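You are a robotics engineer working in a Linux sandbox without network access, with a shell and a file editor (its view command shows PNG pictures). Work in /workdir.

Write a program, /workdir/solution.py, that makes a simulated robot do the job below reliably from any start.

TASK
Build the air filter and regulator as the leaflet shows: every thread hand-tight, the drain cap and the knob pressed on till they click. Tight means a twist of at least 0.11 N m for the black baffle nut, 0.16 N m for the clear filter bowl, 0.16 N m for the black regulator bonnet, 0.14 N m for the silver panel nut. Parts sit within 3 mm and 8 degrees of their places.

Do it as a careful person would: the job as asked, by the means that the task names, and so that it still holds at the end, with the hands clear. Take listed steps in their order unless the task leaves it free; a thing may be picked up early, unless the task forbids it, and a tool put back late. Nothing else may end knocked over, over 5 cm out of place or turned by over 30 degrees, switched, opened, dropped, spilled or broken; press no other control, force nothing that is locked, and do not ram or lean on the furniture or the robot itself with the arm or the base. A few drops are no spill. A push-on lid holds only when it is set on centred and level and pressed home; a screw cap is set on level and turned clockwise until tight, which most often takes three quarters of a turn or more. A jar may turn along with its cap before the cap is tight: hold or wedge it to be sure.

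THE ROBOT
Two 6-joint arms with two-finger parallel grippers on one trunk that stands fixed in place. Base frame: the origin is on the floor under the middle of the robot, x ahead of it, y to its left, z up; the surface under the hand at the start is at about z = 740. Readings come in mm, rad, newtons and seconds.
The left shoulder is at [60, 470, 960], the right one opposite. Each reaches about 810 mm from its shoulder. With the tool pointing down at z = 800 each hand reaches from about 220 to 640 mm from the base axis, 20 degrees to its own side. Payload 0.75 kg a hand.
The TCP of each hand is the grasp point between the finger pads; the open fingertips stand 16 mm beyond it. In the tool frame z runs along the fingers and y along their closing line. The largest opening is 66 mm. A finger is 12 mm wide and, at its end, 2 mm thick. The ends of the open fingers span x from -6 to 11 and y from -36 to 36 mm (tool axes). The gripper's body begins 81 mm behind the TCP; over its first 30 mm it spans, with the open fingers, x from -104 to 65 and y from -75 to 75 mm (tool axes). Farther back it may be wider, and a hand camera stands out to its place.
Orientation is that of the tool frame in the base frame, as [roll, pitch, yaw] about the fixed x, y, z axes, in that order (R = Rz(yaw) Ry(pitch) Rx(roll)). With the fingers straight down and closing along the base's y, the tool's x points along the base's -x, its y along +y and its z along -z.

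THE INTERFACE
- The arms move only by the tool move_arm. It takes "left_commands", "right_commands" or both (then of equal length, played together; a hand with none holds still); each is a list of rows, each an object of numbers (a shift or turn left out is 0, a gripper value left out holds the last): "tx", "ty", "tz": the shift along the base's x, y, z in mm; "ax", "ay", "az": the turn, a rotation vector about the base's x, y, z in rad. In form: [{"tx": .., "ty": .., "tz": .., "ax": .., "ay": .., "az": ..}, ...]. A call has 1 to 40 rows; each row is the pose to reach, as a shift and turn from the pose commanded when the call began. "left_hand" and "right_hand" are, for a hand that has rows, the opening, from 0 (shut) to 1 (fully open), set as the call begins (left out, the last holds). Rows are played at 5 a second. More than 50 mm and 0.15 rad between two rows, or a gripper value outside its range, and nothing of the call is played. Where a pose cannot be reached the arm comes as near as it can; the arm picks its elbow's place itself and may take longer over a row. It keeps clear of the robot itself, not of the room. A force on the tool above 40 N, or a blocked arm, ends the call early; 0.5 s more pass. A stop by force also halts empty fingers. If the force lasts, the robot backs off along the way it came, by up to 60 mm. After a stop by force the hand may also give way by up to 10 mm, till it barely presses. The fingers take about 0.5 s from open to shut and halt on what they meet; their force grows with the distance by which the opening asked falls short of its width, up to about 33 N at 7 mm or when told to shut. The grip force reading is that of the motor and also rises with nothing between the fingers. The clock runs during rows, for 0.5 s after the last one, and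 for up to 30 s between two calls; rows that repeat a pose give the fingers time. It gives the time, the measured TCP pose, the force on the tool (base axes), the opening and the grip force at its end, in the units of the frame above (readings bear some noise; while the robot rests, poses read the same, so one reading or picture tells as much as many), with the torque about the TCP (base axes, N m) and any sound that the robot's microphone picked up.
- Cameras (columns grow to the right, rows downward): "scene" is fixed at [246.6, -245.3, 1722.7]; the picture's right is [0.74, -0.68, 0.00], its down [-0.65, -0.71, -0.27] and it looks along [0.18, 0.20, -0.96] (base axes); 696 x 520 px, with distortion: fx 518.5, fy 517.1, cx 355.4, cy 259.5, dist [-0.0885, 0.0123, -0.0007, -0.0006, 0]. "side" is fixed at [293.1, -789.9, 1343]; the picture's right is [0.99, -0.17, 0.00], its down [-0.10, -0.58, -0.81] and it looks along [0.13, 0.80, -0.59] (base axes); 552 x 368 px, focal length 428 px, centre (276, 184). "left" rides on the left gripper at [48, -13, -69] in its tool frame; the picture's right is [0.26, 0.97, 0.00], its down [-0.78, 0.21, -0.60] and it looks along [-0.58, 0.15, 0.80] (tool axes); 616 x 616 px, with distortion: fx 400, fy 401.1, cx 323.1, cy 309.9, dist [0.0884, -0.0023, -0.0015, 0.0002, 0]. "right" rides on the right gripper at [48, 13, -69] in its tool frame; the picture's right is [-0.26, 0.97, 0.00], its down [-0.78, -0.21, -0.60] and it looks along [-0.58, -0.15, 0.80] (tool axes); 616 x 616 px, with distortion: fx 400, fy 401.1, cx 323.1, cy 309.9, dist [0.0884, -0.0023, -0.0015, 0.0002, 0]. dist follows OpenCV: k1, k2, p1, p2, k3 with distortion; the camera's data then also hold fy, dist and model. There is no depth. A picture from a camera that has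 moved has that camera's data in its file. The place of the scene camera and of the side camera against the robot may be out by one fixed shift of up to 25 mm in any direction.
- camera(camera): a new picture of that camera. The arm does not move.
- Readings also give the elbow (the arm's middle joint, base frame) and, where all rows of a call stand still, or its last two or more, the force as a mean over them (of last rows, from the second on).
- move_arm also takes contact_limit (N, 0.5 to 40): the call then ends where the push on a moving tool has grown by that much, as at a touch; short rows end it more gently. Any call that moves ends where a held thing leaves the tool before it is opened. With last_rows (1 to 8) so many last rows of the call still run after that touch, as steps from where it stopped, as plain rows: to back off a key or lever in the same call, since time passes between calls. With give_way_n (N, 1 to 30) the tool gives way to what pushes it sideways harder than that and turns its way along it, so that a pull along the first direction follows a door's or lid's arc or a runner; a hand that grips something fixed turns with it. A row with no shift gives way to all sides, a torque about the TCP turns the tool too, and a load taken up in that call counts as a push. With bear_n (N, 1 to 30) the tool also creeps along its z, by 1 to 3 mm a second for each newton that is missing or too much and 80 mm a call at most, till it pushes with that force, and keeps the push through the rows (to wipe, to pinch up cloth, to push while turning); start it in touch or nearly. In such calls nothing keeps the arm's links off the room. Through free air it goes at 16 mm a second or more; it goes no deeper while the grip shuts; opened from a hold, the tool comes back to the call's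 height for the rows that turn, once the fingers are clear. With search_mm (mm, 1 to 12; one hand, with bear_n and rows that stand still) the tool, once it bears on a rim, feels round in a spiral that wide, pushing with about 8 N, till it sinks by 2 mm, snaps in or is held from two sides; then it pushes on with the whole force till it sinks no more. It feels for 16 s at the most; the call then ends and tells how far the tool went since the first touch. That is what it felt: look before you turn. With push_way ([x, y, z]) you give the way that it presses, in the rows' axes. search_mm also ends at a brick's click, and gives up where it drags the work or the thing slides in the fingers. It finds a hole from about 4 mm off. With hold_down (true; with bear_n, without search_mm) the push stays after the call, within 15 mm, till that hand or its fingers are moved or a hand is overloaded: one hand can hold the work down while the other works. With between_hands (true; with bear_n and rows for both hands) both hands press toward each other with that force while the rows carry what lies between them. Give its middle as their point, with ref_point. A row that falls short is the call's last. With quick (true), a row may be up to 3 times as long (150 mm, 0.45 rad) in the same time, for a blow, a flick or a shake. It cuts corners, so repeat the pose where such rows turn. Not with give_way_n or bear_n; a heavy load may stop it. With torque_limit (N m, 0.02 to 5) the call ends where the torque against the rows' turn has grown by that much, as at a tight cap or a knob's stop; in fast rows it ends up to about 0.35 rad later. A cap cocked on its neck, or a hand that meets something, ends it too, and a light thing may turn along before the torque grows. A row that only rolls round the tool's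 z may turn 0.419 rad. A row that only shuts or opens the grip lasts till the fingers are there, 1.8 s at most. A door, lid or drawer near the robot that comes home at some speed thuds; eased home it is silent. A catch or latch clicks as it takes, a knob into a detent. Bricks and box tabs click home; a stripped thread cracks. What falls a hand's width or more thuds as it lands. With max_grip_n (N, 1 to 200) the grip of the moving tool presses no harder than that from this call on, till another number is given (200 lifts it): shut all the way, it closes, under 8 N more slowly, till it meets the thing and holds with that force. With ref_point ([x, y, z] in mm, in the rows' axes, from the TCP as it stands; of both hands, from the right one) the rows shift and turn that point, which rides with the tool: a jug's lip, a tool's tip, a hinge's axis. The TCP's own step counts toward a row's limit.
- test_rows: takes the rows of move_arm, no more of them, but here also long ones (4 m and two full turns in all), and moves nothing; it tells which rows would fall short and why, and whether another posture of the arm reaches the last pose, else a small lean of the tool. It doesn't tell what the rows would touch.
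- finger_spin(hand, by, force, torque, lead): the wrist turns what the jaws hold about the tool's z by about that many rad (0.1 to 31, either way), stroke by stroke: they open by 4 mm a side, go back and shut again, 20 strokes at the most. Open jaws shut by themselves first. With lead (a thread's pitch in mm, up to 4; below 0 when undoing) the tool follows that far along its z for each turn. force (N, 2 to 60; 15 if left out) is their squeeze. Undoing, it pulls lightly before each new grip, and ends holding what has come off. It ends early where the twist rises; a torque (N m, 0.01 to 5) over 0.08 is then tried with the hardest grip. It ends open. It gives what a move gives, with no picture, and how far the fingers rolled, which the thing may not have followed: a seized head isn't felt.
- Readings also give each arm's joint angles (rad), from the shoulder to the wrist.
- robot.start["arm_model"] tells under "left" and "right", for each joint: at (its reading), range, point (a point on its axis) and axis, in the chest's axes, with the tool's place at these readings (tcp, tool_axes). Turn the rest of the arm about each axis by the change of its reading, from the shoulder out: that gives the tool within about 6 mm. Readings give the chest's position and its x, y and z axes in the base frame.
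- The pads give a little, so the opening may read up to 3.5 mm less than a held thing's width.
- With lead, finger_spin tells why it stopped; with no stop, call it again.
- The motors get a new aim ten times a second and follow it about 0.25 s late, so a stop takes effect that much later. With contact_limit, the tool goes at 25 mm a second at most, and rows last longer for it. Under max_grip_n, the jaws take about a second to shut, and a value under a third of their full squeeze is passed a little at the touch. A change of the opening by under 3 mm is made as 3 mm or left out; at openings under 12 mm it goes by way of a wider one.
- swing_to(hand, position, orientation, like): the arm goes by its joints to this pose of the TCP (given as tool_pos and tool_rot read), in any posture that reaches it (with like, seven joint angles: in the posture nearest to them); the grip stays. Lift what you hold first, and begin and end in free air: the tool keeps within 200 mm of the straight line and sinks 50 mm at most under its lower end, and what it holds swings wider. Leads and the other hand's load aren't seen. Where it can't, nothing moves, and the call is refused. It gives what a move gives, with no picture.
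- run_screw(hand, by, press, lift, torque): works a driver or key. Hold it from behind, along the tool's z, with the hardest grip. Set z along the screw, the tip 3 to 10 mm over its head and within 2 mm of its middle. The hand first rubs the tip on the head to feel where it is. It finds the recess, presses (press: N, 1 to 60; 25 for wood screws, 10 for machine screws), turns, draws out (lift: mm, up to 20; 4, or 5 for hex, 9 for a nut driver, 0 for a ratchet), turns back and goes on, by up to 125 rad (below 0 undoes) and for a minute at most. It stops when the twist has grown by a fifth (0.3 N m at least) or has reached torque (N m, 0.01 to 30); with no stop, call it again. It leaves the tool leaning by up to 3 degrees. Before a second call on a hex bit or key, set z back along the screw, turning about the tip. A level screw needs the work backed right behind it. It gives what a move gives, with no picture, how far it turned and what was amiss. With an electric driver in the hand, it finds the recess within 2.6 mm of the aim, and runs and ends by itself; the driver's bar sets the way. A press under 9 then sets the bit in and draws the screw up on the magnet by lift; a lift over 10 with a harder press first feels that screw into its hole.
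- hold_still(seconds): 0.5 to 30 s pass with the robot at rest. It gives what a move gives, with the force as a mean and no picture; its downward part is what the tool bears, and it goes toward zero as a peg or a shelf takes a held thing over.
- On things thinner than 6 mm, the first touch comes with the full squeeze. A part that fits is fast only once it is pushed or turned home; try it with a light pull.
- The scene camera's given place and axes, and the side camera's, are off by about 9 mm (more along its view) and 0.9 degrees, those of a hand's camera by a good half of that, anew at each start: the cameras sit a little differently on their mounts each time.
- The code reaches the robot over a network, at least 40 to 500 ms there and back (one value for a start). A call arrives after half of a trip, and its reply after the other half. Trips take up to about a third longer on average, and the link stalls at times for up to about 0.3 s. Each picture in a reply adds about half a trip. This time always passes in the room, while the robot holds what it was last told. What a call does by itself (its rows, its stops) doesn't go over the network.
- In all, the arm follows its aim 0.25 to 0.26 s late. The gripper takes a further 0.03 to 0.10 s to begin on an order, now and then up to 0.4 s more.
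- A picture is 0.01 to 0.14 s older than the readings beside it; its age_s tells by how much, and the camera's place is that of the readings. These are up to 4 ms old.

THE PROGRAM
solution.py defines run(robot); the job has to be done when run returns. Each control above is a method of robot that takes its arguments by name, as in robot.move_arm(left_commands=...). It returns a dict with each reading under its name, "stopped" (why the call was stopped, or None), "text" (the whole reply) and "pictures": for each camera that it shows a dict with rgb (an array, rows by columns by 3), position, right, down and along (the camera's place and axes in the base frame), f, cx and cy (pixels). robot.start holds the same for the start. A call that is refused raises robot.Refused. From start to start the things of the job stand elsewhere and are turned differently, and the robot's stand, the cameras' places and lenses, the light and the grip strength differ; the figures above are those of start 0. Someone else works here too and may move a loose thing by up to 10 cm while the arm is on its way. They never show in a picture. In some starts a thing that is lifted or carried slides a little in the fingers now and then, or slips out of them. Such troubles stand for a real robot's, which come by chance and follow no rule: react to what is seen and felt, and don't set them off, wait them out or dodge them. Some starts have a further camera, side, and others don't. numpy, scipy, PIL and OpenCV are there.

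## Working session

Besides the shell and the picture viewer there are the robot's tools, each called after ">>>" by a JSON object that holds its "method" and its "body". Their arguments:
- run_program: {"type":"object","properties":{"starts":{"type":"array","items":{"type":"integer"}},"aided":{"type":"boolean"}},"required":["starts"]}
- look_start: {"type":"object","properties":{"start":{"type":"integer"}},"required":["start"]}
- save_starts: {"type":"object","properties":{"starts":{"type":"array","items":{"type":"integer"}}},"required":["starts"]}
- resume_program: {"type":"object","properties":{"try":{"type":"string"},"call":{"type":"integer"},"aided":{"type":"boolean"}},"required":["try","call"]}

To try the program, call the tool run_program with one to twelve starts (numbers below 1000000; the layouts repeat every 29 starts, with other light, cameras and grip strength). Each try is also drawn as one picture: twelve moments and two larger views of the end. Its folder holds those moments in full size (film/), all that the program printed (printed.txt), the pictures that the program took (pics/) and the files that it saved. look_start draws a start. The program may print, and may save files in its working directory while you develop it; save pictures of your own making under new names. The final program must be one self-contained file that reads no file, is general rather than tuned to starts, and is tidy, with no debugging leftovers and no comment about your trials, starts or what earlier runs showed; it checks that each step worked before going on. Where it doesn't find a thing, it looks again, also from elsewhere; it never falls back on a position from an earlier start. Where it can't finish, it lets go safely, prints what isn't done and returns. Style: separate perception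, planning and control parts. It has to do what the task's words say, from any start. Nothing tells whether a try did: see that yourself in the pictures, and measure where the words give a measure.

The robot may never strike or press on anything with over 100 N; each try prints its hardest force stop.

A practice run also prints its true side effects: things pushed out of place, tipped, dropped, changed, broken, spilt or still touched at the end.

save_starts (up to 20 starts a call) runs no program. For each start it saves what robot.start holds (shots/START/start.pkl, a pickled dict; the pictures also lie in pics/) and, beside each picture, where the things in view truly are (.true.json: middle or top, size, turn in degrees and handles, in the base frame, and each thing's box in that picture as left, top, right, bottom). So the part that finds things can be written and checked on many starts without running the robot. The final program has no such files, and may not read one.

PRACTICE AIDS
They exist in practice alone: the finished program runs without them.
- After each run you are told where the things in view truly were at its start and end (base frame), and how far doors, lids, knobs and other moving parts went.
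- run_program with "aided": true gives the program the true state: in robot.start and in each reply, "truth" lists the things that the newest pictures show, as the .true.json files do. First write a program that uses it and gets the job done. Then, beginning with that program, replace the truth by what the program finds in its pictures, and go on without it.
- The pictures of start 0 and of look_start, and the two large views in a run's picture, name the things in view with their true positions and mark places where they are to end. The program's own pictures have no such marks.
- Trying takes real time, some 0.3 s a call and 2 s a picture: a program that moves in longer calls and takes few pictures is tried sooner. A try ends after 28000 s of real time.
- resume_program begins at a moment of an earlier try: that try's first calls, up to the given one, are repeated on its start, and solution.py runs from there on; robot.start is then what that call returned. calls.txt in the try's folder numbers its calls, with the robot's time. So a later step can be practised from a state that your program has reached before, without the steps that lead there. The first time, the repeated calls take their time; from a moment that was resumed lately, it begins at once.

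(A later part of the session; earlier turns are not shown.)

```bash
cd /workdir && cat src/70_handling.py src/80_job.py
```

```text
# =====================================================================================
# Control: taking parts, carrying them and setting them on
# =====================================================================================

class Handler(Crew):
    SLIDE = np.array([1.5, 0.3, 2.0, 0.012, 0.05, 0.012])  # of a part in the fingers, in the tool's axes

    def pick(self, part, grasp):
        arm, kind = self.arms[grasp.hand], part.kind
        top = max(column[-1] for column in kind.shape.columns(part.pose))
        over = top - apply(part.pose, UP * grasp.hold.height)[2]
        self.make_way(arm)
        part.missed.append(part.pose @ grasp.tool)
        arm.fly(shifted(part.pose @ grasp.tool, UP * (over + 35)), grasp.opening)
        for height in (over + 12, 4):
            if not self.look([arm], part):
                raise Setback("it is not where it was")
            arm.slide(shifted(part.pose @ grasp.tool, UP * height), stride=8)
        self.look([arm], part)
        arm.reach(part.pose @ grasp.tool)
        arm.set_fingers(0, kind.squeeze)
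        self.trace("pick", grasp, arm.model.opening)
        if not arm.grips(grasp.hold):
            raise Setback("the fingers did not get hold of it")
        arm.held, arm.grasp = part, grasp
        self.scene.pinched(arm.hand, part, grasp.pinch, grasp.hold.width)
        arm.slide(shifted(arm.pose, UP * 25), stride=8)
        self.find_held(arm, [arm])
        part.missed.pop()

    def find_held(self, arm, lookers):
        """Sees how a part sits in the fingers, where it may have slid."""
        pictures = self.pictures(lookers)
        for scale in (1, 3):
            arm.model.pinch.loosen(scale * self.SLIDE)
            if self.scene.sight_in(pictures, arm.held, 0.55):
                self.trace("held", scale, difference(arm.model.pinch.correction, np.eye(4)))
                return pictures
        raise Setback("it does not show between the fingers")

    def bring(self, arm, goal, **how):
        arm.slide(aligned(arm.pose, arm.held.pose, goal), **how)

    def carry(self, arm, grasp, goal):
        tool = goal @ grasp.tool
        arm.fly(aligned(tool, tool @ arm.held.seen_from(arm.model.tool), goal))

    def release(self, arm):
        part, arm.held = arm.held, None
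        self.scene.let_go(part, (0.7, 0.7, 1.5, 0.02, 0.02, 0))
        arm.set_fingers(arm.grasp.opening)
        arm.slide(shifted(arm.pose, UP * 30), stride=8)

    def set_down(self, arm, grasp, goal):
        self.make_way(arm)
        self.carry(arm, grasp, shifted(goal, 25 * UP))
        arm.model.pinch.loosen(self.SLIDE)
        self.look([arm], arm.held)
        self.bring(arm, shifted(goal, 5 * UP), stride=8)
        self.bring(arm, shifted(goal, -0.5 * UP), stride=2, learn=0)
        self.release(arm)

    def watch(self, arm, kind):
        """Sets the other hand's camera to look at a seat, about along the closing line of the hand over it."""
        helper, point = self.other(arm), self.scene.seat_of(kind, kind.entry)[:3, 3]
        aside = wrap(2 * (np.arctan2(*arm.pose[1::-1, 1]) - heading_to(helper.hand, point))) / 2
        way_down = shifted(arm.pose, np.outer(np.linspace(kind.seat - kind.entry - 20, 0, 3, False), UP))
        view = plan_view(self.scene, helper.hand, point, 215, 0.35, np.clip(aside, -0.35, 0.35), way_down)
        helper.fly(view, FULL_OPENING)

    def set_on(self, arm, grasp):
        """Lowers the held part onto its seat and leaves it. Where it catches, it is tried again a little aside."""
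        part, kind, scene = arm.held, arm.held.kind, self.scene
        self.carry(arm, grasp, scene.seat_of(kind, kind.entry + 20))
        self.watch(arm, kind)
        level, catches = kind.entry, []
        for _ in range(9):
            aside = next_try(catches)
            self.line_up(arm, level, aside)
            if self.lower(arm, level, aside) or level < kind.entry - 15 and len(catches) > 2:
                return self.release(arm)
            reached = kind.seat + scene.on_seat(part)[0][2]
            if reached < level - 4:
                level, catches = reached, []
            catches.append(difference(part.pose, way_in(scene, kind, level))[:2])
            arm.slide(shifted(arm.pose, 9 * UP), stride=4, learn=0)
        raise Setback("it does not go on")

    def line_up(self, arm, level, aside):
        """Brings the held part, under both cameras, to just above a level of its way in."""
        part, guide = arm.held, self.scene.guide_of(arm.held.kind)
        for above, tolerance in ((9, 3), (3.5, 1.2)):
            pictures = self.find_held(arm, [arm, self.other(arm)])
            if guide and level == part.kind.entry:
                self.scene.sight_in(pictures, guide)
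            goal = shifted(way_in(self.scene, part.kind, level + above), aside)
            arm.reach(aligned(arm.pose, part.pose, goal), tolerance, 2 * tolerance)
        self.trace("at", aside[:2], self.off(part), guide and self.off(guide))

    def lower(self, arm, level, aside):
        """Lowers the held part step by step from a level, and says whether it went all the way."""
        part, kind, scene = arm.held, arm.held.kind, self.scene
        last = kind.seat + kind.proud + kind.drop + (-1 if kind.twist else 1.2)
        heights = np.r_[np.arange(level - 5, last + 5, -10), last + 3, last]
        for height in heights:
            self.bring(arm, shifted(way_in(scene, kind, height), aside), stride=3, learn=0)
            if height in heights[[0, -2]]:
                arm.model.pinch.loosen(self.SLIDE / 2)
                self.look([arm, self.other(arm)], part)
            self.trace("down", height, self.off(part), arm.reply[arm.hand + "_ft_force"])
            if kind.seat + scene.on_seat(part)[0][2] > height + (3.2 if height == heights[0] else 4):
                return False
        return True


# =====================================================================================
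# Control: making parts fast
# =====================================================================================

class Turning:
    """Turns a part down its thread stroke by stroke, until the motors show its twist."""

    def __init__(self, crew, part):
        self.crew, self.scene, self.part, self.kind = crew, crew.scene, part, part.kind
        self.stroke = plan_stroke(self.scene, part)
        self.arm, self.hold = crew.arms[self.stroke[0].hand], self.stroke[0].hold

    @property
    def gap(self):
        return self.scene.on_seat(self.part)[0][2]

    def tools(self, grasps, higher=0.0):
        pose = self.scene.seat_of(self.kind, self.kind.seat + self.gap + higher)
        return np.array([pose @ grasp.tool for grasp in grasps])

    def stages(self, length):
        """Turns the hand on by stages while it stays on the axis, giving the index reached and the torque."""
        for reached in range(length, len(self.stroke), length):
            path = self.tools(self.stroke[reached + 1 - length:reached + 1], -0.7)
            self.arm.follow(self.arm.model.angles_for(path), rest=0, learn=0)
            yield reached, self.arm.reply[self.arm.hand + "_wrist_torque"][2]
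            if np.linalg.norm(difference(self.arm.pose, path[-1])[:2]) > 3.5:
                break

    def go_back(self, reached):
        self.arm.set_fingers(self.stroke[0].opening)
        self.arm.follow(self.arm.model.angles_for(self.tools(self.stroke[reached - 1::-1])))

    def turn_once(self, grip, idle):
        """One stroke. Says whether it met the twist, beyond the idle torques of a stroke with open fingers."""
        self.arm.set_fingers(0, grip)
        if not self.arm.grips(self.hold):
            raise Setback("the fingers did not get hold of it")
        twists = []
        for reached, torque in self.stages(3 if self.gap < 2.5 or len(self.stroke) < 19 else 6):
            twists.append(torque - np.interp(reached, *idle))
            tight = (twists[-1] > 1.25 * self.kind.twist + 0.04
                     or sum(twists[-3:]) > 3 * (1.1 * self.kind.twist + 0.015))
            if tight:
                break
        self.crew.trace("turn", grip, self.gap, np.round(100 * np.array(twists)).tolist(), self.arm.model.opening)
        self.go_back(reached)
        self.part.loosen((0.1, 0.1, 0.7, 0.002, 0.002, 0))
        self.scene.jolt(0.6)
        return tight

    def tighten(self):
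        """Says whether the twist was felt. Else the part is down and turns no farther in a hard grip."""
        arm, clear = self.arm, self.kind.height - self.hold.height + 12
        self.crew.trace("stroke", self.stroke[0], len(self.stroke))
        self.crew.make_way(arm)
        arm.fly(self.tools(self.stroke, clear)[0], self.stroke[0].opening)
        self.crew.look([arm], self.part)
        arm.reach(self.tools(self.stroke)[0])
        idle = np.array(list(self.stages(3))).T
        self.go_back(int(idle[0, -1]))
        firm = seated = 0
        for count in range(60):
            grip = (7.5 + max(seated - 3, 0)) * self.kind.twist / (self.hold.width / 1000)
            running = self.gap > 1.4 and count < 22 and not firm
            firm = firm + 1 if self.turn_once(min(grip, 16) if running else grip, idle) else 0
            if (firm or count % 2 or self.gap < 2) and not self.crew.look([arm], self.part) and self.gap > 2:
                raise Setback("it is no longer on its thread")
            seated += self.gap < 0.5
            if firm >= 2 or seated > 8:
                break
        arm.slide(self.tools(self.stroke, clear)[0], stride=8)
        self.crew.trace("tight", firm, self.crew.off(self.part), self.crew.tz(self.kind))
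        if self.gap > 1.5:
            raise Setback("it does not run down its thread")
        return firm >= 2


def press(crew, part):
    """Presses a part down with the fingertips: a ring until it is seated, a cap harder and harder until it clicks."""
    kind, scene, grasp = part.kind, crew.scene, plan_push(crew.scene, part)
    arm = crew.arms[grasp.hand]

    def tool(above):
        return shifted(scene.seat_of(kind, kind.seat + above), scene.on_seat(part)[0] * [1, 1, 0]) @ grasp.tool

    crew.make_way(arm)
    arm.fly(tool(kind.proud + 25), grasp.opening)
    crew.look([arm], part)
    arm.slide(tool(kind.proud + 8), stride=8)
    crew.look([arm], part)
    arm.reach(tool(kind.proud + 3))
    arm.clicked = False
    arm.slide(tool(0), stride=2, learn=0)
    touch = arm.aim
    for count in range(20 if kind.clicks else 6):
        crew.trace("push", difference(arm.pose, tool(0))[:3], arm.reply[arm.hand + "_ft_force"])
        down = count > 1 and difference(arm.pose, tool(0))[2] < 1.5
        if (arm.clicked if kind.clicks else down) or arm.reply[arm.hand + "_ft_force"][2] > 33:
            break
        arm.push(3, grasp.pinch, apply(tool(0), grasp.pinch))
    arm.play([touch], pace=10)
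    arm.slide(tool(kind.proud + 25), stride=8)
    scene.jolt(0.3)
    part.lies(scene.body, frame(kind.axis + UP * kind.seat), (0.5, 0.5, 2, 0.04, 0.04, 0))
    seen = crew.look([arm], part)
    crew.trace("pressed", grasp, seen, crew.off(part), crew.tz(kind))
    if not arm.clicked and not (seen and scene.on_seat(part)[0][2] < (0.4 if kind.clicks else 2)):
        raise Setback("it did not go home")


# =====================================================================================
# The job
# =====================================================================================

class Job(Handler):
    TRIES = 8

    def __init__(self, robot):
        super().__init__(robot)
        self.upset, self.setbacks = False, 0

    def work(self):
        for step in (self.build, self.empty_hands):
            try:
                step()
            except (Setback, self.robot.Refused) as trouble:
                print(f"Stopped: {trouble}")
        undone = [part.kind.name for part in self.scene.parts if not part.home]
        print("Not done: " + ", ".join(undone) if undone else "All parts are home.")

    def build(self):
        parts = self.scene.parts
        self.persist("getting ready", self.wake)
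        self.persist("looking round", self.search, parts)
        for part in parts:
            self.persist(part.kind.name, self.clear, part, tries=4, needed=False)
        for count, part in enumerate(parts, 1):
            self.check(count - 1)
            self.persist(part.kind.name, self.mount, parts[:count])

    def persist(self, name, step, *arguments, tries=TRIES, needed=True):
        """Does a step, and after each setback empties its hands and tries again."""
        for _ in range(tries):
            try:
                if self.upset:
                    self.empty_hands()
                return step(*arguments)
            except (Setback, self.robot.Refused) as trouble:
                print(f"Setback, {name}: {trouble}")
                self.upset, self.setbacks = True, self.setbacks + 1
                self.scene.jolt(1.5)
        if needed:
            raise Setback(f"gave up on: {name}")

    def clear(self, part):
        """Moves a part to an open place while it can still be reached."""
        if part.known and plan_clearing(self.scene, part):
            self.locate(part)
            carry = plan_clearing(self.scene, part)
            if carry:
                self.move(part, carry)

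    def mount(self, parts):
        """Sees to it that these parts are home, in their order."""
        for part in parts:
            if not part.home:
                self.fetch(part)
                self.check("on%d" % parts.index(part))
            if part.home:
                continue
            if part.kind.push:
                press(self, part)
            elif not Turning(self, part).tighten():
                print(f"The {part.kind.name} is down and turns no farther, but its twist could not be felt.")
            part.home = True

    def fetch(self, part):
        """Brings a part from wherever it is onto its seat."""
        for _ in range(6):
            self.locate(part)
            if not part.on:
                carry = plan_carry(self.scene, part)
                if carry is None:
                    self.move_neighbour(part)
                else:
                    self.move(part, carry)
            if part.on:
                return
        raise Setback("it does not get to its seat")

    def locate(self, part):
        """Finds where a part is now. One that was set on, and shows nowhere else, is taken to be there still."""
        looks = [partial(self.search, [part], 1.5 * self.LIKELY if part.on else self.POSSIBLE), partial(self.examine, part)]
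        if self.scene.over_seat(part):
            looks.reverse()
        if not any(look() for look in looks) and not self.examine(part, whole_body=True):
            if not part.on:
                raise Setback("it is nowhere to be seen")
            self.scene.suppose_seated(part)
        self.scene.judge(part)

    def move(self, part, carry):
        scene, arm = self.scene, self.arms[carry.take.hand]
        self.trace("carry", part.kind.name, carry.to_seat, carry.cost, carry.leave, self.off(part))
        if carry.to_seat and not scene.over_seat(part):
            self.review(part.kind.axis)
        if carry.source.pose[:3, 2] @ part.pose[:3, 2] < 0:
            part.reverse()
        self.pick(part, carry.take)
        if not carry.to_seat:
            return self.set_down(arm, carry.leave, carry.goal.pose)
        self.set_on(arm, carry.leave)
        part.on = True
        if not scene.shows_seated(self.pictures(self.arms.values()), part):
            self.locate(part)
        scene.judge(part)
        self.trace("on", part.on, self.off(part), self.tz(part.kind))

    def move_neighbour(self, part):
        """Makes room for the fingers by taking away the nearest loose part."""
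        def gap(other):
            return np.linalg.norm(other.middle - part.middle) - other.kind.reach - part.kind.reach

        near = [other for other in self.scene.parts if other is not part and other.known and not other.on]
        for other in takewhile(lambda other: gap(other) < 80, sorted(near, key=gap)):
            self.locate(other)
            carry = plan_carry(self.scene, other, to_seat=False)
            if carry:
                return self.move(other, carry)
        raise Setback("there is no way to take it")

    def review(self, axis):
        """Checks that the loose parts on top of a stack still sit as they should."""
        stack = [part for part in self.scene.parts if part.on and part.kind.axis is axis]
        for part in reversed(stack):
            if part.shaken and not part.kind.proud:
                self.locate(part)
            if part.on:
                break
        if not all(part.on for part in stack):
            raise Setback("an earlier part has shifted")

    def empty_hands(self):
        """Puts a held part down on the mat, and brings both hands clear."""
        arms = list(self.arms.values())[::-1 if self.setbacks % 2 else 1]
        for arm in arms:
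            if arm.held is None:
                arm.set_fingers(min(arm.model.opening + 10, FULL_OPENING))
                continue
            arm.set_fingers(0, arm.held.kind.squeeze)
            if arm.model.opening > 0.4 * min(arm.grasp.hold.width, 8):
                self.set_down(arm, *plan_putting_down(self.scene, arm.held, arm.grasp))
            else:
                self.release(arm)
        for arm in arms:
            self.make_way(arm)
        self.upset = False


def run(robot):
    Job(robot).work()
```

```bash
cd /workdir && cat src/60_control.py src/65_search.py
```

```text
# =====================================================================================
# Control: the arms
# =====================================================================================

def usual_lags(angles):
    """How far each joint rests from its aim after falling, and after rising."""
    out = (UPPER_ARM * np.sin(angles[1] + ELBOW_BEND) + FOREARM * np.sin(angles[1] + angles[2])) / 1000
    return np.array([[3, 8 + 73 * out, 13.5, 3, 3.5, 3.2], [-2.4, -9 + 28 * out, 0, -3, -2.5, -3]]) / 1000


class Arm:
    """Moves a hand to true poses. Each joint trails its aim by a lag that depends on the way
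    it last moved, so the aim is led by that much, and the lags are learnt as it goes."""

    def __init__(self, crew, hand):
        self.crew, self.robot, self.scene = crew, crew.robot, crew.scene
        self.hand, self.model = hand, crew.scene.hands[hand]
        self.learnt = np.zeros((2, 6))
        self.aim, self.reply, self.adrift, self.clicked = None, self.robot.start, True, False
        self.held = self.grasp = None

    @property
    def pose(self):
        return self.model.tool.pose

    @property
    def parked(self):
        return np.linalg.norm(self.pose[:3, 3] - parking(self.hand)[:3, 3]) < 40

    @property
    def slack_aim(self):
        """The aim that urges the joints neither way from where they are."""
        return self.model.angles - (usual_lags(self.model.angles) + self.learnt).mean(0)

    def take(self, reply):
        self.reply = reply
        self.clicked |= any(sound in reply["text"] for sound in ("heard: snap", "heard: click"))
        self.scene.follow(reply)

    def look(self):
        return Picture(self.robot.camera(camera=self.hand)["pictures"][self.hand])

    def swing(self, angles):
        """Goes through free air to these angles, after which the aim is known exactly."""
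        tool = tool_at(self.hand, angles)
        place = {"position": tool[:3, 3].round(1).tolist(),
                 "orientation": Rotation.from_matrix(tool[:3, :3]).as_euler("xyz").round(3).tolist()}
        self.take(self.robot.swing_to(hand=self.hand, like=np.insert(angles, 2, 0).tolist(), **place))
        rotation = Rotation.from_euler("xyz", place["orientation"]).as_matrix()
        self.aim, self.adrift = joints_for(self.hand, frame(place["position"], rotation)), False

    def paced(self, aims, pace):
        """The aims with more in between, so that no row is too long."""
        rows, last = [], self.aim
        for aim in aims:
            for count in range(1, 200):
                between = np.linspace(last, aim, count + 1)
                tools = tool_at(self.hand, between)
                steps = np.array([difference(*pair) for pair in zip(tools[1:], tools)])
                if (np.linalg.norm(steps.reshape(-1, 2, 3), axis=2) < [pace, 0.14]).all():
                    break
            rows.extend(between[1:])
            last = aim
        return rows

    def play(self, aims, pace=45, **options):
        aims = self.paced(aims, pace)
        while aims:
            origin = tool_at(self.hand, self.aim)
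            steps = (difference(tool_at(self.hand, aim), origin) for aim in aims[:40])
            rows = [dict(zip(("tx", "ty", "tz", "ax", "ay", "az"), step.tolist()))
                    for step in takewhile(lambda step: np.linalg.norm(step[3:]) < 2.8, steps)]
            self.take(self.robot.move_arm(**{self.hand + "_commands": rows}, **options))
            self.aim, aims = aims[len(rows) - 1], aims[len(rows):]
            if any(words in self.reply["text"] for words in ("commanded pose is now", "out of reach")):
                for arm in self.crew.arms.values():
                    arm.aim, arm.adrift = arm.slack_aim, True
                raise Setback(self.reply["stopped"] or "the arm fell short")

    def follow(self, path, rest=2, pace=45, learn=0.3, **options):
        """Leads the joints along a path of angles. Nothing should be learnt from one that ends in touch."""
        last, joints = self.model.angles, np.arange(6)
        lag, rising, asked, aims = last - self.aim, np.zeros(6, int), np.zeros(6, bool), []
        for angles in path:
            moving = np.abs(angles - last) > 3e-4
            rising, asked = np.where(moving, angles > last, rising), asked | moving
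            wanted = np.where(asked, (usual_lags(angles) + self.learnt)[rising, joints], lag)
            if np.abs(wanted - lag).max() > 0.012:
                aims.append(last - lag - 0.8 * (wanted - lag))
            lag, last = wanted, np.where(moving, angles, last)
            aims.append(last - lag)
        self.play(aims + aims[-1:] * rest, pace, **options)
        if not self.adrift:
            self.learnt[rising, joints] += learn * asked * np.clip(self.model.angles - last, -0.01, 0.01)

    def slide(self, goal, stride=20.0, **how):
        """Moves the tool in a straight line."""
        start = self.pose
        step = difference(goal, start)
        count = int(max(np.linalg.norm(step[:3]) / stride, np.linalg.norm(step[3:]) / 0.12)) + 1
        line = np.array([nudged(start, step * share) for share in np.arange(1, count + 1) / count])
        self.follow(self.model.angles_for(line), **how)

    def reach(self, goal, aside=0.9, higher=1.0):
        """Slides through free air until the tool is very near the goal."""
        for _ in range(4):
            miss = difference(self.pose, goal)
            if np.hypot(*miss[:2]) < aside and abs(miss[2]) < higher and np.linalg.norm(miss[3:]) < 0.025:
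                break
            self.slide(goal, stride=8)
            self.trace(difference(self.pose, goal))

    def push(self, force, point, over):
        """Adds a downward force at a point of the tool, by straining each joint as much as that
        takes, and steers the point back over a place."""
        jacobian = tool_jacobian(self.hand, self.model.angles)
        wrench = -force / 1000 * np.r_[UP, np.cross(self.pose[:3, :3] @ point, UP)]
        astray = np.r_[(apply(self.pose, point) - over)[:2], np.zeros(4)]
        self.play([self.aim + jacobian.T @ wrench / STIFFNESS - 0.5 * np.linalg.solve(jacobian, astray)] * 3, pace=4)

    def fly(self, goal, opening=None):
        """Goes over everything to a goal. The fingers are set on the way, where they are clear of all things."""
        height = cruise_height(self.scene, self.held)
        to_set = opening is not None and abs(opening - self.model.opening) >= 1
        if (self.adrift or to_set) and self.pose[2, 3] < height - 10:
            self.follow(flight(self.model, shifted(self.pose, UP * (height - self.pose[2, 3])), height), rest=0, learn=0)
        if self.adrift:
            self.swing(np.clip(self.model.angles, *JOINT_RANGE))
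        if to_set:
            self.set_fingers(opening)
        self.follow(flight(self.model, goal, height))

    def park(self):
        if not self.parked:
            self.fly(parking(self.hand))

    def grips(self, hold):
        """Whether the shut fingers are about as far apart as this hold makes them."""
        return max(hold.width - 4.5, 0.8) < self.model.opening < hold.width + 4

    def set_fingers(self, opening, force=200):
        if abs(opening - self.model.opening) < 1 and self.held is None:
            return
        self.play([self.slack_aim] * (7 if force < 200 else 3),
                  **{self.hand + "_hand": float(opening / FULL_OPENING), "max_grip_n": force})


# =====================================================================================
# Control: looking for things
# =====================================================================================

class Crew:
    """Both arms, and the looking that they do."""

    SURE, LIKELY, POSSIBLE = 0.45, 0.22, 0.1
    LOW_VIEWS = [(220, 0.55, 0), (200, 0.35, 0.6), (215, 0.8, 0.2), (200, 0.45, -0.2)]  # distance, elevation, aside
    HIGH_VIEWS = [(290, 0.9, 0.1), (270, 1.1, 0.6), (290, 0.75, -0.2)]

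    def __init__(self, robot):
        self.robot, self.scene, self.sides = robot, Scene(robot.start), cycle((-0.9, 0.9, -0.5, 0.5, 1.2))
        self.arms = {hand: Arm(self, hand) for hand in HANDS}

    def other(self, arm):
        return self.arms[OTHER[arm.hand]]

    def make_way(self, arm):
        """Parks the other arm, and this one first if it is in that one's way."""
        other = self.other(arm)
        if not other.parked and not flight_is_clear(self.scene, other.hand, parking(other.hand)):
            arm.park()
        other.park()

    def pictures(self, arms):
        """New pictures by hand, from which it has been taken in where the body and the mat are."""
        pictures = {arm.hand: arm.look() for arm in arms}
        for hand, picture in pictures.items():
            self.scene.sight_body(hand, picture)
        self.scene.sight_in(pictures, self.scene.mat, 0.7)
        return pictures

    def look(self, arms, part):
        """Takes in where a part is, and says how many of these hands' cameras showed it as expected."""
        return self.scene.sight_in(self.pictures(arms), part, 0.47)

    def wake(self):
        """Finds how the cameras sit on the hands, where the body is, and how true the arms are."""
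        scene = self.scene
        for hand, arm in self.arms.items():
            mounted = scene.sight_fingers(hand, Picture(self.robot.start["pictures"][hand]))
            arm.swing(joints_for(hand, parking(hand)))
            if not mounted:
                scene.sight_fingers(hand, arm.look())
        if not any(scene.sight_body_from_afar(Picture(self.robot.camera(camera="scene")["pictures"]["scene"]))
                   for _ in range(3)):
            raise Setback("the body is nowhere to be seen")
        for hand, arm in self.arms.items():
            self.make_way(arm)
            for distance, elevation, aside in ((330, 1.0, 0), (250, 0.6, -0.8)):
                arm.fly(plan_view(scene, hand, apply(scene.body.pose, 50 * UP), distance, elevation, aside * SENSE[hand]))
                picture = self.pictures([arm])[hand]
            arm.model.mat_colour = Clutter(scene, hand, picture).mat_colour

    def view(self, spot, distance, elevation, aside=0.0):
        """What a camera sees of a spot in the mat's frame."""
        point = apply(self.scene.mat.pose, spot)
        arm = min(self.arms.values(), key=lambda arm: np.linalg.norm(point - SHOULDER[arm.hand]))
        self.make_way(arm)
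        arm.fly(plan_view(self.scene, arm.hand, point, distance, elevation, aside * SENSE[arm.hand]), FULL_OPENING)
        return Clutter(self.scene, arm.hand, self.pictures([arm])[arm.hand])

    def finds_near(self, spot, kinds):
        """Looks closely at a spot, and from a second side unless what lies there is plain."""
        first = self.view(spot, 175, 1.1)
        finds = first.finds(kinds, closely=spot)
        if 0.03 < max((find.merit for find in finds), default=0) < self.SURE:
            second = self.view(spot, 165, 0.8, next(self.sides))
            finds = borne_out(finds, second) + borne_out(second.finds(kinds, closely=spot), first)
        return [replace(find, close=np.linalg.norm((find.middle - spot)[:2]) < 45) for find in finds]

    def search(self, parts, least=POSSIBLE):
        """Looks for parts on the mat and table, first where they were, until each has shown well
        or no place is left. Says whether all were found."""
        scene, kinds = self.scene, [part.kind for part in parts]
        last = [apply(inverse(scene.mat.pose), part.middle) * [1, 1, 0] for part in parts if part.known]
        for part in parts:
            part.known = False
        spots, finds, leads = search_spots(), [], list(last)
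        for _ in range(20 + len(parts)):
            chosen = sorted_out(finds, self.POSSIBLE)
            doubtful = [find.middle for find in chosen if not find.close and (find.merit < self.SURE or last)]
            all_likely = sum(find.merit > max(self.LIKELY, least) for find in chosen) == len(parts)
            if leads or doubtful and (all_likely or not len(spots)):
                spot = leads.pop() if leads else doubtful[-1]
                finds = [find for find in finds if np.linalg.norm((find.middle - spot)[:2]) > 25]
                finds += self.finds_near(spot, kinds)
            elif len(spots) and not all_likely:
                spot = next_spot(spots, last)
                clutter = self.view(spot, 320, 1.35)
                finds += clutter.finds(kinds)
                spots = spots[~clutter.shows(spots, 20) & (np.linalg.norm(spots - spot, axis=1) > 50)]
            else:
                break
        for find in sorted_out(finds, least):
            parts[kinds.index(find.rest.kind)].lies(scene.mat, find.pose, find.rest.spread)
        self.trace("found", self.found(parts, finds))
        return all(part.known for part in parts)

    def surround(self, point, distance, elevation, aside):
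        """Pictures of a point from both sides."""
        self.make_way(self.arms[HANDS[0]])
        for hand, arm in self.arms.items():
            arm.fly(plan_view(self.scene, hand, point, distance, elevation, aside * SENSE[hand]), FULL_OPENING)
        return self.pictures(self.arms.values())

    def examine(self, part, whole_body=False):
        """Looks for a part on and about its seat, or anywhere on the body, and says whether it showed.
        Any pose but the usual one has to be borne out by further pictures."""
        scene, lead = self.scene, None
        cells = Hunt.cells_on_body(part.kind) if whole_body else Hunt.cells_over(part.kind)
        point = apply(scene.body.pose, np.mean(cells, 0) if whole_body else cells[0] - 14 * UP)
        scene.suppose_seated(part)
        for view in self.HIGH_VIEWS if whole_body else self.LOW_VIEWS:
            pictures = self.surround(point, *view)
            shown = scene.confirms(pictures, part)
            if not shown and lead is not None:
                part.lies(scene.body, lead, np.repeat([1.5, 0.08], 3))
                shown = scene.confirms(pictures, part)
            self.trace("examined", part.kind.name, shown, self.off(part), self.tz(part.kind))
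            if shown:
                return True
            lead = Hunt(scene, part, pictures).best(cells)
            scene.suppose_seated(part)
        part.known = False
        return False
```

```bash
cd /workdir && cat src/40_scene.py; cat dev/rec.py; cat tr.sh
```

```text
# =====================================================================================
# Perception: the scene, kept up to date from the hand cameras' pictures
# =====================================================================================

class Part(Link):
    def __init__(self, belief, kind):
        super().__init__(belief, shapes=[kind.shape])
        self.kind, self.known = kind, False
        self.on = False      # it sits on its seat
        self.home = False    # and nothing more has to be done to it
        self.shaken = False  # since it was last seen there
        self.missed = []     # tool poses with which it could not be taken

    def lies(self, parent, pose, spread):
        """It is found with this pose on the mat or the body, give or take a spread in their axes."""
        self.put(parent, pose, 0)
        axes = np.kron(np.eye(2), pose[:3, :3].T)
        self.belief.covariance[self.slot, self.slot] = axes @ np.diag(np.square(spread)) @ axes.T
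        self.known = True

    def reverse(self):
        """Takes its other end for its top."""
        signs, covariance = np.tile([-1, 1, -1], 2), self.belief.covariance
        self.offset, self.correction = self.offset @ self.correction @ self.kind.reversal, np.eye(4)
        covariance[self.slot] *= signs[:, None]
        covariance[:, self.slot] *= signs

    @property
    def middle(self):
        return apply(self.pose, UP * self.kind.height / 2)

    @property
    def play(self):
        """How far it may stand above its seat by now, and by about how much it may lean there."""
        proud = 0 if self.home else self.kind.proud
        return proud, 0.03 + 0.1 * min(proud, 6) / self.kind.radius


class Scene:
    SLIDE = np.array([1, 1, 0, 0, 0, 0.01])  # of the body on the mat

    def __init__(self, start):
        self.belief = Belief()
        self.hands = {hand: HandModel(self.belief, hand, start) for hand in HANDS}
        self.mat = Link(self.belief, shapes=[MAT])
        self.body = Link(self.belief, self.mat, None, (0.4, 0.4, 0.2, 0.001, 0.001, 0.002), BODY_SHAPES)
        self.parts = [Part(self.belief, kind) for kind in KINDS]

    def follow(self, reply):
        for model in self.hands.values():
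            model.follow(reply)

    def jolt(self, shift):
        """The body stands loose on the mat, and may have been pushed about this far."""
        self.body.loosen(shift * self.SLIDE)
        for part in self.parts:
            part.shaken = True

    def seat_of(self, kind, height=None):
        return self.body.pose @ frame(kind.axis + UP * (kind.seat if height is None else height))

    def on_seat(self, part):
        """How far a part is from its seat, and how far its axis leans."""
        pose = part.seen_from(self.body)
        lean = np.arccos(np.clip(abs(pose[2, 2]) if part.kind.reversible else pose[2, 2], -1, 1))
        return apply(pose, UP * part.kind.height / 2) - part.kind.axis - UP * (part.kind.seat + part.kind.height / 2), lean

    def judge(self, part):
        """Notes whether a part, as it was last seen, sits on its seat as it should."""
        (proud, tipping), (offset, lean) = part.play, self.on_seat(part)
        centred = np.hypot(*offset[:2]) < (8 if part.kind.twist else 2.6)
        part.on = bool(centred and offset[2] < proud + 2.5 and lean < 3.7 * tipping)
        part.home, part.shaken = part.on and (part.home or not part.kind.proud), False

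    def over_seat(self, part):
        return part.on or part.known and np.hypot(*self.on_seat(part)[0][:2]) < 25

    def suppose_seated(self, part):
        proud, tipping = part.play
        part.lies(self.body, frame(part.kind.axis + UP * (part.kind.seat + 0.8 * proud)),
                  (1.0, 1.0, 1.0 + 0.3 * proud, tipping, tipping, 0))

    def guide_of(self, kind):
        """The part whose top another first meets, if there is one."""
        return next((part for part in self.parts[:KINDS.index(kind)] if part.kind.axis is kind.axis
                     and abs(part.kind.seat + part.kind.height - kind.entry) < 2), None)

    def blockers(self, hand, link):
        """What may stand between a hand's camera and a link."""
        camera = self.hands[hand].camera
        back, blockers = inverse(camera.pose), []
        for part in self.parts:
            if part.known and part is not link:
                if isinstance(link, Part):
                    here, there = apply(back, [link.middle, part.middle])
                    span = (link.kind.reach + 15) / np.linalg.norm(here) + part.kind.reach / np.linalg.norm(there)
                    if angle_between(here, there) > 1.1 * span:
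                        continue
                blockers.append((part.kind.shape, back @ part.pose))
        if link is not self.mat:
            blockers.append((MAT_CORE, back @ self.mat.pose))
        if link is not self.body:
            blockers += [(shape, back @ self.body.pose) for shape in BODY_SHAPES]
        for name, model in self.hands.items():
            shapes = model.tool.shapes + (GRIPPER_SHAPES[name] if name != hand else [])
            blockers += [(shape, back @ model.tool.pose) for shape in shapes]
        return blockers

    def fit(self, hand, picture, link):
        """Where a picture shows a link. How far away a part is, its size tells only roughly."""
        camera = self.hands[hand].camera
        expected, doubt = link.seen_from(camera), self.belief.doubt(camera, link)
        fit = EdgeFit(picture, link.shapes, self.blockers(hand, link))
        if not isinstance(link, Part):
            return fit.best(expected, doubt)
        ray = np.r_[apply(expected, UP * link.kind.height / 2), 0, 0, 0]
        blur = np.outer(ray, ray) * 0.02 ** 2 + np.diag(np.repeat([0.15, 0.08 / link.kind.reach], 3) ** 2)
        fit.sample_gap = np.clip(35 * link.kind.reach / np.linalg.norm(ray), 2.5, 5)
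        sighting = fit.best(expected, doubt + blur)
        return sighting and replace(sighting.blurred(blur), support=sighting.support / link.kind.crisp)

    def colour_fits(self, hand, picture, part):
        """The share of a part's visible surface that has its colour in a picture."""
        model = self.hands[hand]
        colours = EdgeFit(picture, part.shapes, self.blockers(hand, part)).colours(part.seen_from(model.camera))
        return np.sum(likeness(part.kind, colours - model.mat_colour) > 0.2) / max(len(colours), 1)

    def sight(self, hand, picture, link, support=0.5):
        """Takes in where a picture shows a link, if it does so clearly."""
        sighting = self.fit(hand, picture, link)
        if sighting is None or sighting.support < support or sighting.surprise > 30:
            return None
        self.belief.absorb(self.hands[hand].camera, link, sighting)
        return sighting

    def sight_body(self, hand, picture):
        """Takes in where the body is. Where it shows much better a little way off, it has been pushed."""
        near = self.fit(hand, picture, self.body)
        if near is None:
            return
        if near.merit < 0.7 and near.samples > 80:
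            unshaken = self.belief.covariance.copy()
            self.body.loosen(5 * self.SLIDE)
            far = self.fit(hand, picture, self.body)
            if far is not None and far.merit > max(0.7, near.merit + 0.1):
                near = far
                self.jolt(0)
            else:
                self.belief.covariance = unshaken
        if near.support > 0.6 and near.surprise < 30:
            self.belief.absorb(self.hands[hand].camera, self.body, near)

    def sight_in(self, pictures, link, support=0.5):
        """Does so for pictures by hand, and says how many showed the link."""
        return sum(self.sight(hand, picture, link, support) is not None for hand, picture in pictures.items())

    def confirms(self, pictures, part):
        """Takes in a part and says whether all pictures that should show it do so, in its colour."""
        shown = []
        for hand, picture in pictures.items():
            sighting = self.fit(hand, picture, part)
            if sighting is not None:
                clear = sighting.support > 0.55 and sighting.surprise < 30
                if clear:
                    self.belief.absorb(self.hands[hand].camera, part, sighting)
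                shown.append(clear and self.colour_fits(hand, picture, part) > 0.25)
        return bool(shown) and all(shown)

    def shows_seated(self, pictures, part):
        self.suppose_seated(part)
        return self.confirms(pictures, part)

    def sight_fingers(self, hand, picture):
        """Finds how a camera sits on its hand."""
        model = self.hands[hand]
        sighting = EdgeFit(picture, model.tool.shapes, hides_itself=False).best(
            model.tool.seen_from(model.camera), self.belief.doubt(model.camera, model.tool))
        if sighting is None or sighting.support < 0.88:
            return False
        self.belief.absorb(model.camera, model.tool, sighting)
        return True

    def pinched(self, hand, part, point, width):
        """The fingers have shut on a part: they centre it, and it may have swung or given between them."""
        model = self.hands[hand]
        pose = part.seen_from(model.tool)
        axis = unit(pose[:3, 2] * [1, 0, 1])
        height = (point - pose[:3, 3]) @ pose[:3, 2]
        middle = apply(pose, UP * height) * [1, 0, 1]
        model.pinch.put(model.tool, frame(middle), (1.0, 0.5, 1.0, 0.02, 0.05, 0.02))
        part.put(model.pinch, frame(point * [0, 1, 0] - axis * height, about_y(np.arctan2(axis[0], axis[2]))), 0)
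        if part.kind.soft:
            part.shapes = [Turned(part.kind.profile, np.diag([1, min(model.opening / width, 1), 1, 1]))]

    def let_go(self, part, spread):
        part.hang_on(self.mat)
        part.loosen(spread)
        part.shapes = [part.kind.shape]

    def sight_body_from_afar(self, picture):
        """Finds the body in a fixed camera's picture, as well as that camera's place is known."""
        back = inverse(picture.given_pose)
        axes = np.kron(np.eye(2), back[:3, :3])
        doubt = axes @ np.diag(np.square([60, 70, 12, 0.015, 0.015, 0.04])) @ axes.T
        fits = [EdgeFit(picture, [MAT] + BODY_SHAPES).best(back @ frame((500, y, BODY_LEVEL)), doubt)
                for y in (0, -100, 100)]
        best = max(filter(None, fits), key=lambda fit: fit.support, default=None)
        if best is None or best.support < 0.45:
            return False
        pose = picture.given_pose @ best.pose
        level = frame((*pose[:2, 3], BODY_LEVEL), about_z(np.arctan2(pose[1, 0], pose[0, 0])))
        self.mat.put(None, level, (20, 20, 0.3, 0.001, 0.001, 0.02))
        return True


# ---- dev only ----
import pickle, time, re, glob
np.set_printoptions(suppress=True, linewidth=200, precision=1)
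class Rec:
    """records all calls"""
    def __init__(s, robot): s._r = robot; s.start = robot.start; s.Refused = robot.Refused; s.log = [dict(f='start', k={}, r=s._slim(robot.start, True))]; s.note = {}; s.base = 0; s.checks = {}
    def _slim(s, r, keep=False):
        d = dict(r); d['pictures'] = {c: {**p, 'rgb': cv2.imencode('.png', p['rgb'])[1] if keep else None} for c, p in r.get('pictures', {}).items()}
        return d
    def n(s): return s.base + len(s.log) - 1
    def __getattr__(s, f):
        def call(**k):
            r = getattr(s._r, f)(**k); s.log.append(dict(f=f, k=k, r=s._slim(r), note=dict(s.note), n=s.n() + 1, fits=[]))
            odd = [l for l in r['text'].split('\n') if not re.match(r'(left|right)(_| joints allow)|time_s|chest|truth|stops so far', l) and l.strip()] if f != 'camera' else []
            if r.get('stopped') or odd: print('!!', s.n(), f, (' | '.join(odd) or r.get('stopped')).replace('; the commanded pose is now the measured one', ' [reset]')[:300])
            return r
        return call
    def save(s): pickle.dump(s.log, open('log.pkl', 'wb')); pickle.dump(s.checks, open('checks.pkl', 'wb'))
def truth_pose(t, kind):
    a, b = np.radians(t['yaw']), np.radians(t['tilt'])
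    up = np.array([np.cos(a) * np.sin(b), np.sin(a) * np.sin(b), np.cos(b)])
    return pointing(np.array(t['centre']) - up * kind.height / 2, up)
def _fmt(x):
    if isinstance(x, Grasp): return '%s h%.0f/w%.0f/r%.0f t%.0f s%.0f c%.0f' % (x.hand, x.hold.height, x.hold.width, x.hold.room, *np.degrees([x.tilt, x.spin, x.cant]))
    if isinstance(x, np.ndarray) and x.shape == (6,): x = x * np.repeat([1, 57.3], 3)
    return str(np.round(x, 1)) if isinstance(x, (float, np.floating)) else str(x)
import builtins
def _trace(self, *a): builtins.print(REC[0].n(), *map(_fmt, a), file=open('trace.txt', 'a'))
def print(*a): builtins.print(*a); _trace(None, '##', *a)
Job.trace = _trace
Arm.trace = lambda self, d: _trace(self, ' miss', self.hand, d)
REC = []
_fit = Scene.fit
def _logged_fit(self, hand, picture, link):
    cam = self.hands[hand].camera; before = link.seen_from(cam); s = _fit(self, hand, picture, link)
    if REC and 'fits' in REC[0].log[-1]:
        f = EdgeFit(picture, link.shapes, self.blockers(hand, link)); pose = before if s is None else s.pose
        REC[0].log[-1]['fits'].append(dict(name=link.kind.name if isinstance(link, Part) else 'body' if link is self.body else 'mat', mat=self.mat.pose, hand=hand, mat_colours={h: m.mat_colour for h, m in self.hands.items()}, before=before, pose=pose, doubt=self.belief.doubt(cam, link),
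            support=s and s.support, surprise=s and s.surprise, px=picture.project(apply(pose, f.outline(pose)[:, 0])).astype(np.float32),
            camera=cam.pose, parts=[p.pose.astype(np.float32) if p.known else None for p in self.parts], body=self.body.pose, tools={h: (m.tool.pose, m.opening) for h, m in self.hands.items()}))
    return s
Scene.fit = _logged_fit
def get_state(job):
    B = job.scene.belief; ix = {id(l): i for i, l in enumerate(B.links)}
    plain = lambda o, skip=(): {k: v for k, v in vars(o).items() if isinstance(v, (bool, int, float, str, np.ndarray, type(None))) and k not in skip}
    return pickle.loads(pickle.dumps(dict(cov=B.covariance, links=[(ix.get(id(l.parent)), plain(l, ('parent',))) for l in B.links],
        hands={h: plain(m) for h, m in job.scene.hands.items()}, arms={h: (plain(a, ('held',)), ix.get(id(a.held)), a.grasp and __import__('dataclasses').astuple(a.grasp)) for h, a in job.arms.items()})))
def set_state(job, st):
    B = job.scene.belief; B.covariance = st['cov']
    for l, (p, d) in zip(B.links, st['links']): l.parent = None if p is None else B.links[p]; vars(l).update(d)
    for h, m in job.scene.hands.items(): vars(m).update(st['hands'][h]); m.tool.shapes = finger_shapes(round(m.opening, 1))
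    for h, a in job.arms.items():
        a.adrift = False; vars(a).update(st['arms'][h][0])
        i = st['arms'][h][1]; a.held = None if i is None else B.links[i]
        g = st['arms'][h][2] if len(st['arms'][h]) > 2 else None; a.grasp = g and Grasp(g[0], Hold(*g[1]), *g[2:])
def check(job, name):
    r = job.robot; r.checks[name] = (r.n(), get_state(job), r.first); job.trace('CHECK', name)
def begin(robot, resume=None):
    robot = Rec(robot); robot.first = robot.log[0]['r']
    if resume:
        n, st, first = pickle.load(open(glob.glob('/workdir/runs/%s*/checks.pkl' % resume[0])[0], 'rb'))[resume[1]]
        now = robot.start; robot.first = first
        robot.start = {**first, 'pictures': {c: {**p, 'rgb': cv2.imdecode(p['rgb'], -1)} for c, p in first['pictures'].items()}}
    job = Job(robot); REC[:] = [robot, job]
    if resume:
        set_state(job, st); robot.base = n
        if 'left_tool_pos' in now:
            print('resumed', [np.abs(difference(read_pose(now, h), job.scene.hands[h].read)).max().round(2) for h in HANDS]); job.scene.follow(now)
    return job
def _tz(self, kind):
    for d in self.robot.log[:-6:-1]:
        for t in d['r'].get('truth', []):
            if t['name'] == kind.name: return 'TRUE %s y%d t%d' % (np.round(apply(inverse(self.scene.body.pose), t['centre']) - kind.axis - UP * kind.height / 2, 0).tolist(), t['yaw'], t['tilt'])
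Job.tz = _tz
Job.check = lambda self, name: check(self, name)
def _off(self, part):
    pose = part.seen_from(self.scene.body)
    return np.r_[pose[:3, 3] - part.kind.axis, np.degrees(pose[:2, 2])]
Job.off = _off
def _found(self, parts, finds):
    T = {t['name']: t for d in self.robot.log for t in d['r'].get('truth', [])}; out = []
    for p in parts:
        m = max([f.merit for f in sorted_out(finds, 0.1) if f.rest.kind is p.kind], default=0)
        e = np.linalg.norm(p.middle - T[p.kind.name]['centre']) if p.known and p.kind.name in T else -1
        if len(parts) == 1 or m < .35 or e > 8: out.append('%s %.2f e%.0f' % (p.kind.name, m, e))
    return ', '.join(out)
Job.found = _found
def run(robot):
    job = begin(robot, RESUME); t0, c0 = time.time(), time.process_time()
    try: go(job)
    except Setback as e: print('SETBACK', e)
    finally: job.robot.save(); print('calls', job.robot.n(), 'real %.0f cpu %.0f MB %d' % (time.time() - t0, time.process_time() - c0, __import__('resource').getrusage(0).ru_maxrss / 1000))
def go_on(job):
    def build():
        for count, part in enumerate(job.scene.parts, 1):
            if not part.home: job.check(count - 1); job.persist(part.kind.name, job.mount, job.scene.parts[:count])
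            if count >= LAST: break
    job.build = build; job.work()
LAST = 16
#!/bin/sh
# tr.sh run_start from to  (checks or call numbers with n)
grep -v " miss " runs/$1/trace.txt | awk -v a="$2" -v b="$3" '(a ~ /^n/){ if ($1>=substr(a,2)+0 && $1<=b+0) print; next } $2=="CHECK"&&$3==a{p=1} $2=="CHECK"&&$3==b{p=0} p&&$2!="CHECK"' | sed -E 's/ +/ /g; s/\[ /[/g; s/\.0([], ])/\1/g; s/(black|silver|clear|regulator|filter|small|white|steel|green|bronze|orange|blue|red) //g' | cut -c1-${W:-130}
```

```bash
cd /workdir && grep -n "panel\|turn\|stroke\|tight\|Setback" runs/040_start2/trace.txt | tail -80 | cut -c1-170; cat runs/040_start2/printed.txt
```

```text
161:396 stroke left h9/w22/r14 t20 s20 c0 20
166:414 turn 16 6.2 [4.0, 3.0, 1.0] 21.6
167:420 turn 16 6.2 [-1.0, 7.0, 4.0] 22.3
168:427 turn 16 5.6 [7.0, 9.0, 5.0] 21.6
169:433 turn 16 5.6 [-1.0, 3.0, 2.0] 22.3
170:440 turn 16 4.9 [5.0, 7.0, 1.0] 21.6
171:446 turn 16 4.9 [4.0, 6.0, 9.0] 22.1
172:453 turn 16 4.2 [3.0, 6.0, 3.0] 22.1
173:459 turn 16 4.2 [3.0, 6.0, 5.0] 21.4
174:466 turn 16 3.5 [1.0, 8.0, 4.0] 22.3
175:472 turn 16 3.5 [3.0, 3.0, 1.0] 21.6
176:479 turn 16 2.8 [6.0, 2.0, 5.0] 22.3
177:485 turn 16 2.8 [0.0, 10.0, 7.0] 21.6
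178:495 turn 16 2.0 [0.0, 5.0, -7.0, 1.0, 0.0, 5.0] 21.4
179:504 turn 16 2.0 [3.0, 3.0, -3.0, 4.0, 3.0, 10.0] 22.3
180:514 turn 37.3 1.2 [5.0, 4.0, -5.0, 3.0, 3.0, 4.0] 21.2
181:524 turn 37.3 0.9 [1.0, 3.0, 0.0, 6.0, 4.0, 3.0] 22.1
182:534 turn 37.3 0.5 [-1.0, 3.0, -5.0, 7.0, 2.0, 3.0] 21.4
183:542 turn 37.3 0.1 [2.0, 5.0, 10.0, 24.0] 21.4
184:547 turn 37.3 -0.1 [35.0] 21.4
185:551 tight 2 [  0.2   0.2 106.   -0.2  -0.1] TRUE [1.0, -0.0, 106.0] y-69 t0
190:563 ## Setback, green main spring: it is not where it was
244:685 stroke right h32/w52/r14 t35 s110 c0 20
248:704 turn 16 4.0 [7.0, 4.0, -5.0] 51.8
249:710 turn 16 4.0 [11.0, 2.0, 1.0] 52.0
250:720 turn 16 2.5 [1.0, 7.0, 6.0, 1.0, 6.0, 0.0] 52.0
251:729 turn 16 2.5 [-2.0, 7.0, 6.0, 12.0, 4.0, 5.0] 51.8
252:739 turn 23.2 1.1 [2.0, 9.0, 10.0, 4.0, 0.0, 0.0] 51.8
253:748 turn 23.2 0.4 [1.0, 7.0, 9.0, 20.0, 60.0] 52.0
254:753 turn 23.2 -0.1 [64.0] 51.1
255:757 tight 2 [-0.1 -0.2 48.2  0.  -0.1] TRUE [2.0, 0.0, 48.0] y-131 t0
277:796 stroke left h52/w50/r14 t15 s20 c0 20
279:811 turn 16 4.4 [3.0, 1.0, 0.0] 49.0
280:817 turn 16 4.4 [-1.0, -1.0, 8.0] 49.5
281:824 turn 16 2.9 [5.0, 1.0, 6.0] 48.8
282:830 turn 16 2.9 [2.0, 5.0, 6.0] 49.5
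283:840 turn 16 1.5 [3.0, 2.0, 3.0, 4.0, 3.0, 7.0] 48.8
284:849 turn 23.9 0.9 [7.0, 4.0, 3.0, 13.0, 29.0] 49.2
285:854 turn 23.9 0.2 [44.0] 48.5
286:858 tight 2 [-0.  -0.  53.9 -0.1  0. ] TRUE [1.0, 0.0, 53.0] y-100 t0
288:861 found silver panel nut 0.49 e1
289:861 carry silver panel nut True 3.3 right h6/w46/r14 t30 s50 c0 [144.  -91.8 -14.4  -0.1  -0. ]
306:896 stroke right h4/w46/r14 t40 s110 c0 20
309:912 turn 16 4.7 [6.0, 4.0, -2.0] 44.2
310:918 turn 16 4.7 [3.0, 1.0, 3.0] 44.2
311:925 turn 16 3.6 [7.0, 4.0, 0.0] 44.2
312:931 turn 16 3.6 [3.0, 5.0, 3.0] 44.2
313:938 turn 16 2.6 [1.0, 4.0, 2.0] 44.2
314:944 turn 16 2.6 [2.0, 7.0, 5.0] 44.2
315:954 turn 16 1.7 [14.0, 1.0, 6.0, 3.0, 2.0, 3.0] 44.2
316:964 turn 22.6 1.2 [10.0, 1.0, 3.0, 3.0, 2.0, 4.0] 43.9
317:974 turn 22.6 0.6 [10.0, 3.0, 1.0, 6.0, 14.0, 37.0] 44.4
319:979 ## Setback, silver panel nut: stopped in row 4 (right hand): the held thing left the tool; the commanded pose is now the measured one
320:991 examined silver panel nut True [ 0.1 -0.  98.   0.2  0. ] TRUE [2.0, 0.0, 97.0] y156 t0
322:991 stroke right h4/w46/r14 t40 s110 c0 20
327:1007 ## Setback, silver panel nut: stopped in row 4 (right hand): the held thing left the tool; the commanded pose is now the measured one
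328:1019 examined silver panel nut True [ 0.1 -0.1 98.1 -0.1  0.1] TRUE [2.0, 0.0, 97.0] y156 t0
330:1019 stroke right h4/w46/r14 t40 s110 c0 20
333:1033 ## Setback, silver panel nut: stopped in row 4 (right hand): the held thing left the tool; the commanded pose is now the measured one
334:1045 examined silver panel nut True [ 0.1 -0.  98.  -0.1  0.1] TRUE [2.0, 0.0, 97.0] y156 t0
336:1045 stroke right h4/w46/r14 t40 s110 c0 20
340:1060 ## Setback, silver panel nut: stopped in row 4 (right hand): the held thing left the tool; the commanded pose is now the measured one
341:1072 examined silver panel nut True [ 0.1 -0.  98.1 -0.2  0.1] TRUE [2.0, 0.0, 97.0] y156 t0
343:1072 stroke right h4/w46/r14 t40 s110 c0 20
349:1089 ## Setback, silver panel nut: stopped in row 4 (right hand): the held thing left the tool; the commanded pose is now the measured one
350:1101 examined silver panel nut True [ 0.1 -0.1 98.1 -0.   0.1] TRUE [2.0, 0.0, 97.0] y156 t0
352:1101 stroke right h4/w46/r14 t40 s110 c0 20
357:1117 ## Setback, silver panel nut: stopped in row 4 (right hand): the held thing left the tool; the commanded pose is now the measured one
358:1129 examined silver panel nut True [ 0.1  0.  98.1 -0.1  0. ] TRUE [2.0, 0.0, 97.0] y156 t0
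360:1129 stroke right h4/w46/r14 t40 s110 c0 20
362:1143 turn 22.6 0.3 [55.0] 43.9
363:1148 turn 22.6 0.2 [52.0] 43.9
364:1152 tight 2 [-0.  -0.  97.9 -0.1 -0.1] TRUE [2.0, -0.0, 97.0] y156 t0
Setback, green main spring: it is not where it was
!! 979 move_arm stopped in row 4 (right hand): the held thing left the tool [reset]
Setback, silver panel nut: stopped in row 4 (right hand): the held thing left the tool; the commanded pose is now the measured one
!! 1007 move_arm stopped in row 4 (right hand): the held thing left the tool [reset]
Setback, silver panel nut: stopped in row 4 (right hand): the held thing left the tool; the commanded pose is now the measured one
!! 1033 move_arm stopped in row 4 (right hand): the held thing left the tool [reset]
Setback, silver panel nut: stopped in row 4 (right hand): the held thing left the tool; the commanded pose is now the measured one
!! 1060 move_arm stopped in row 4 (right hand): the held thing left the tool [reset]
Setback, silver panel nut: stopped in row 4 (right hand): the held thing left the tool; the commanded pose is now the measured one
!! 1089 move_arm stopped in row 4 (right hand): the held thing left the tool [reset]
Setback, silver panel nut: stopped in row 4 (right hand): the held thing left the tool; the commanded pose is now the measured one
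!! 1117 move_arm stopped in row 4 (right hand): the held thing left the tool [reset]
Setback, silver panel nut: stopped in row 4 (right hand): the held thing left the tool; the commanded pose is now the measured one
!! 1248 move_arm heard: snap
!! 1303 move_arm heard: snap
All parts are home.
calls 1308 real 4825 cpu 284 MB 395
```

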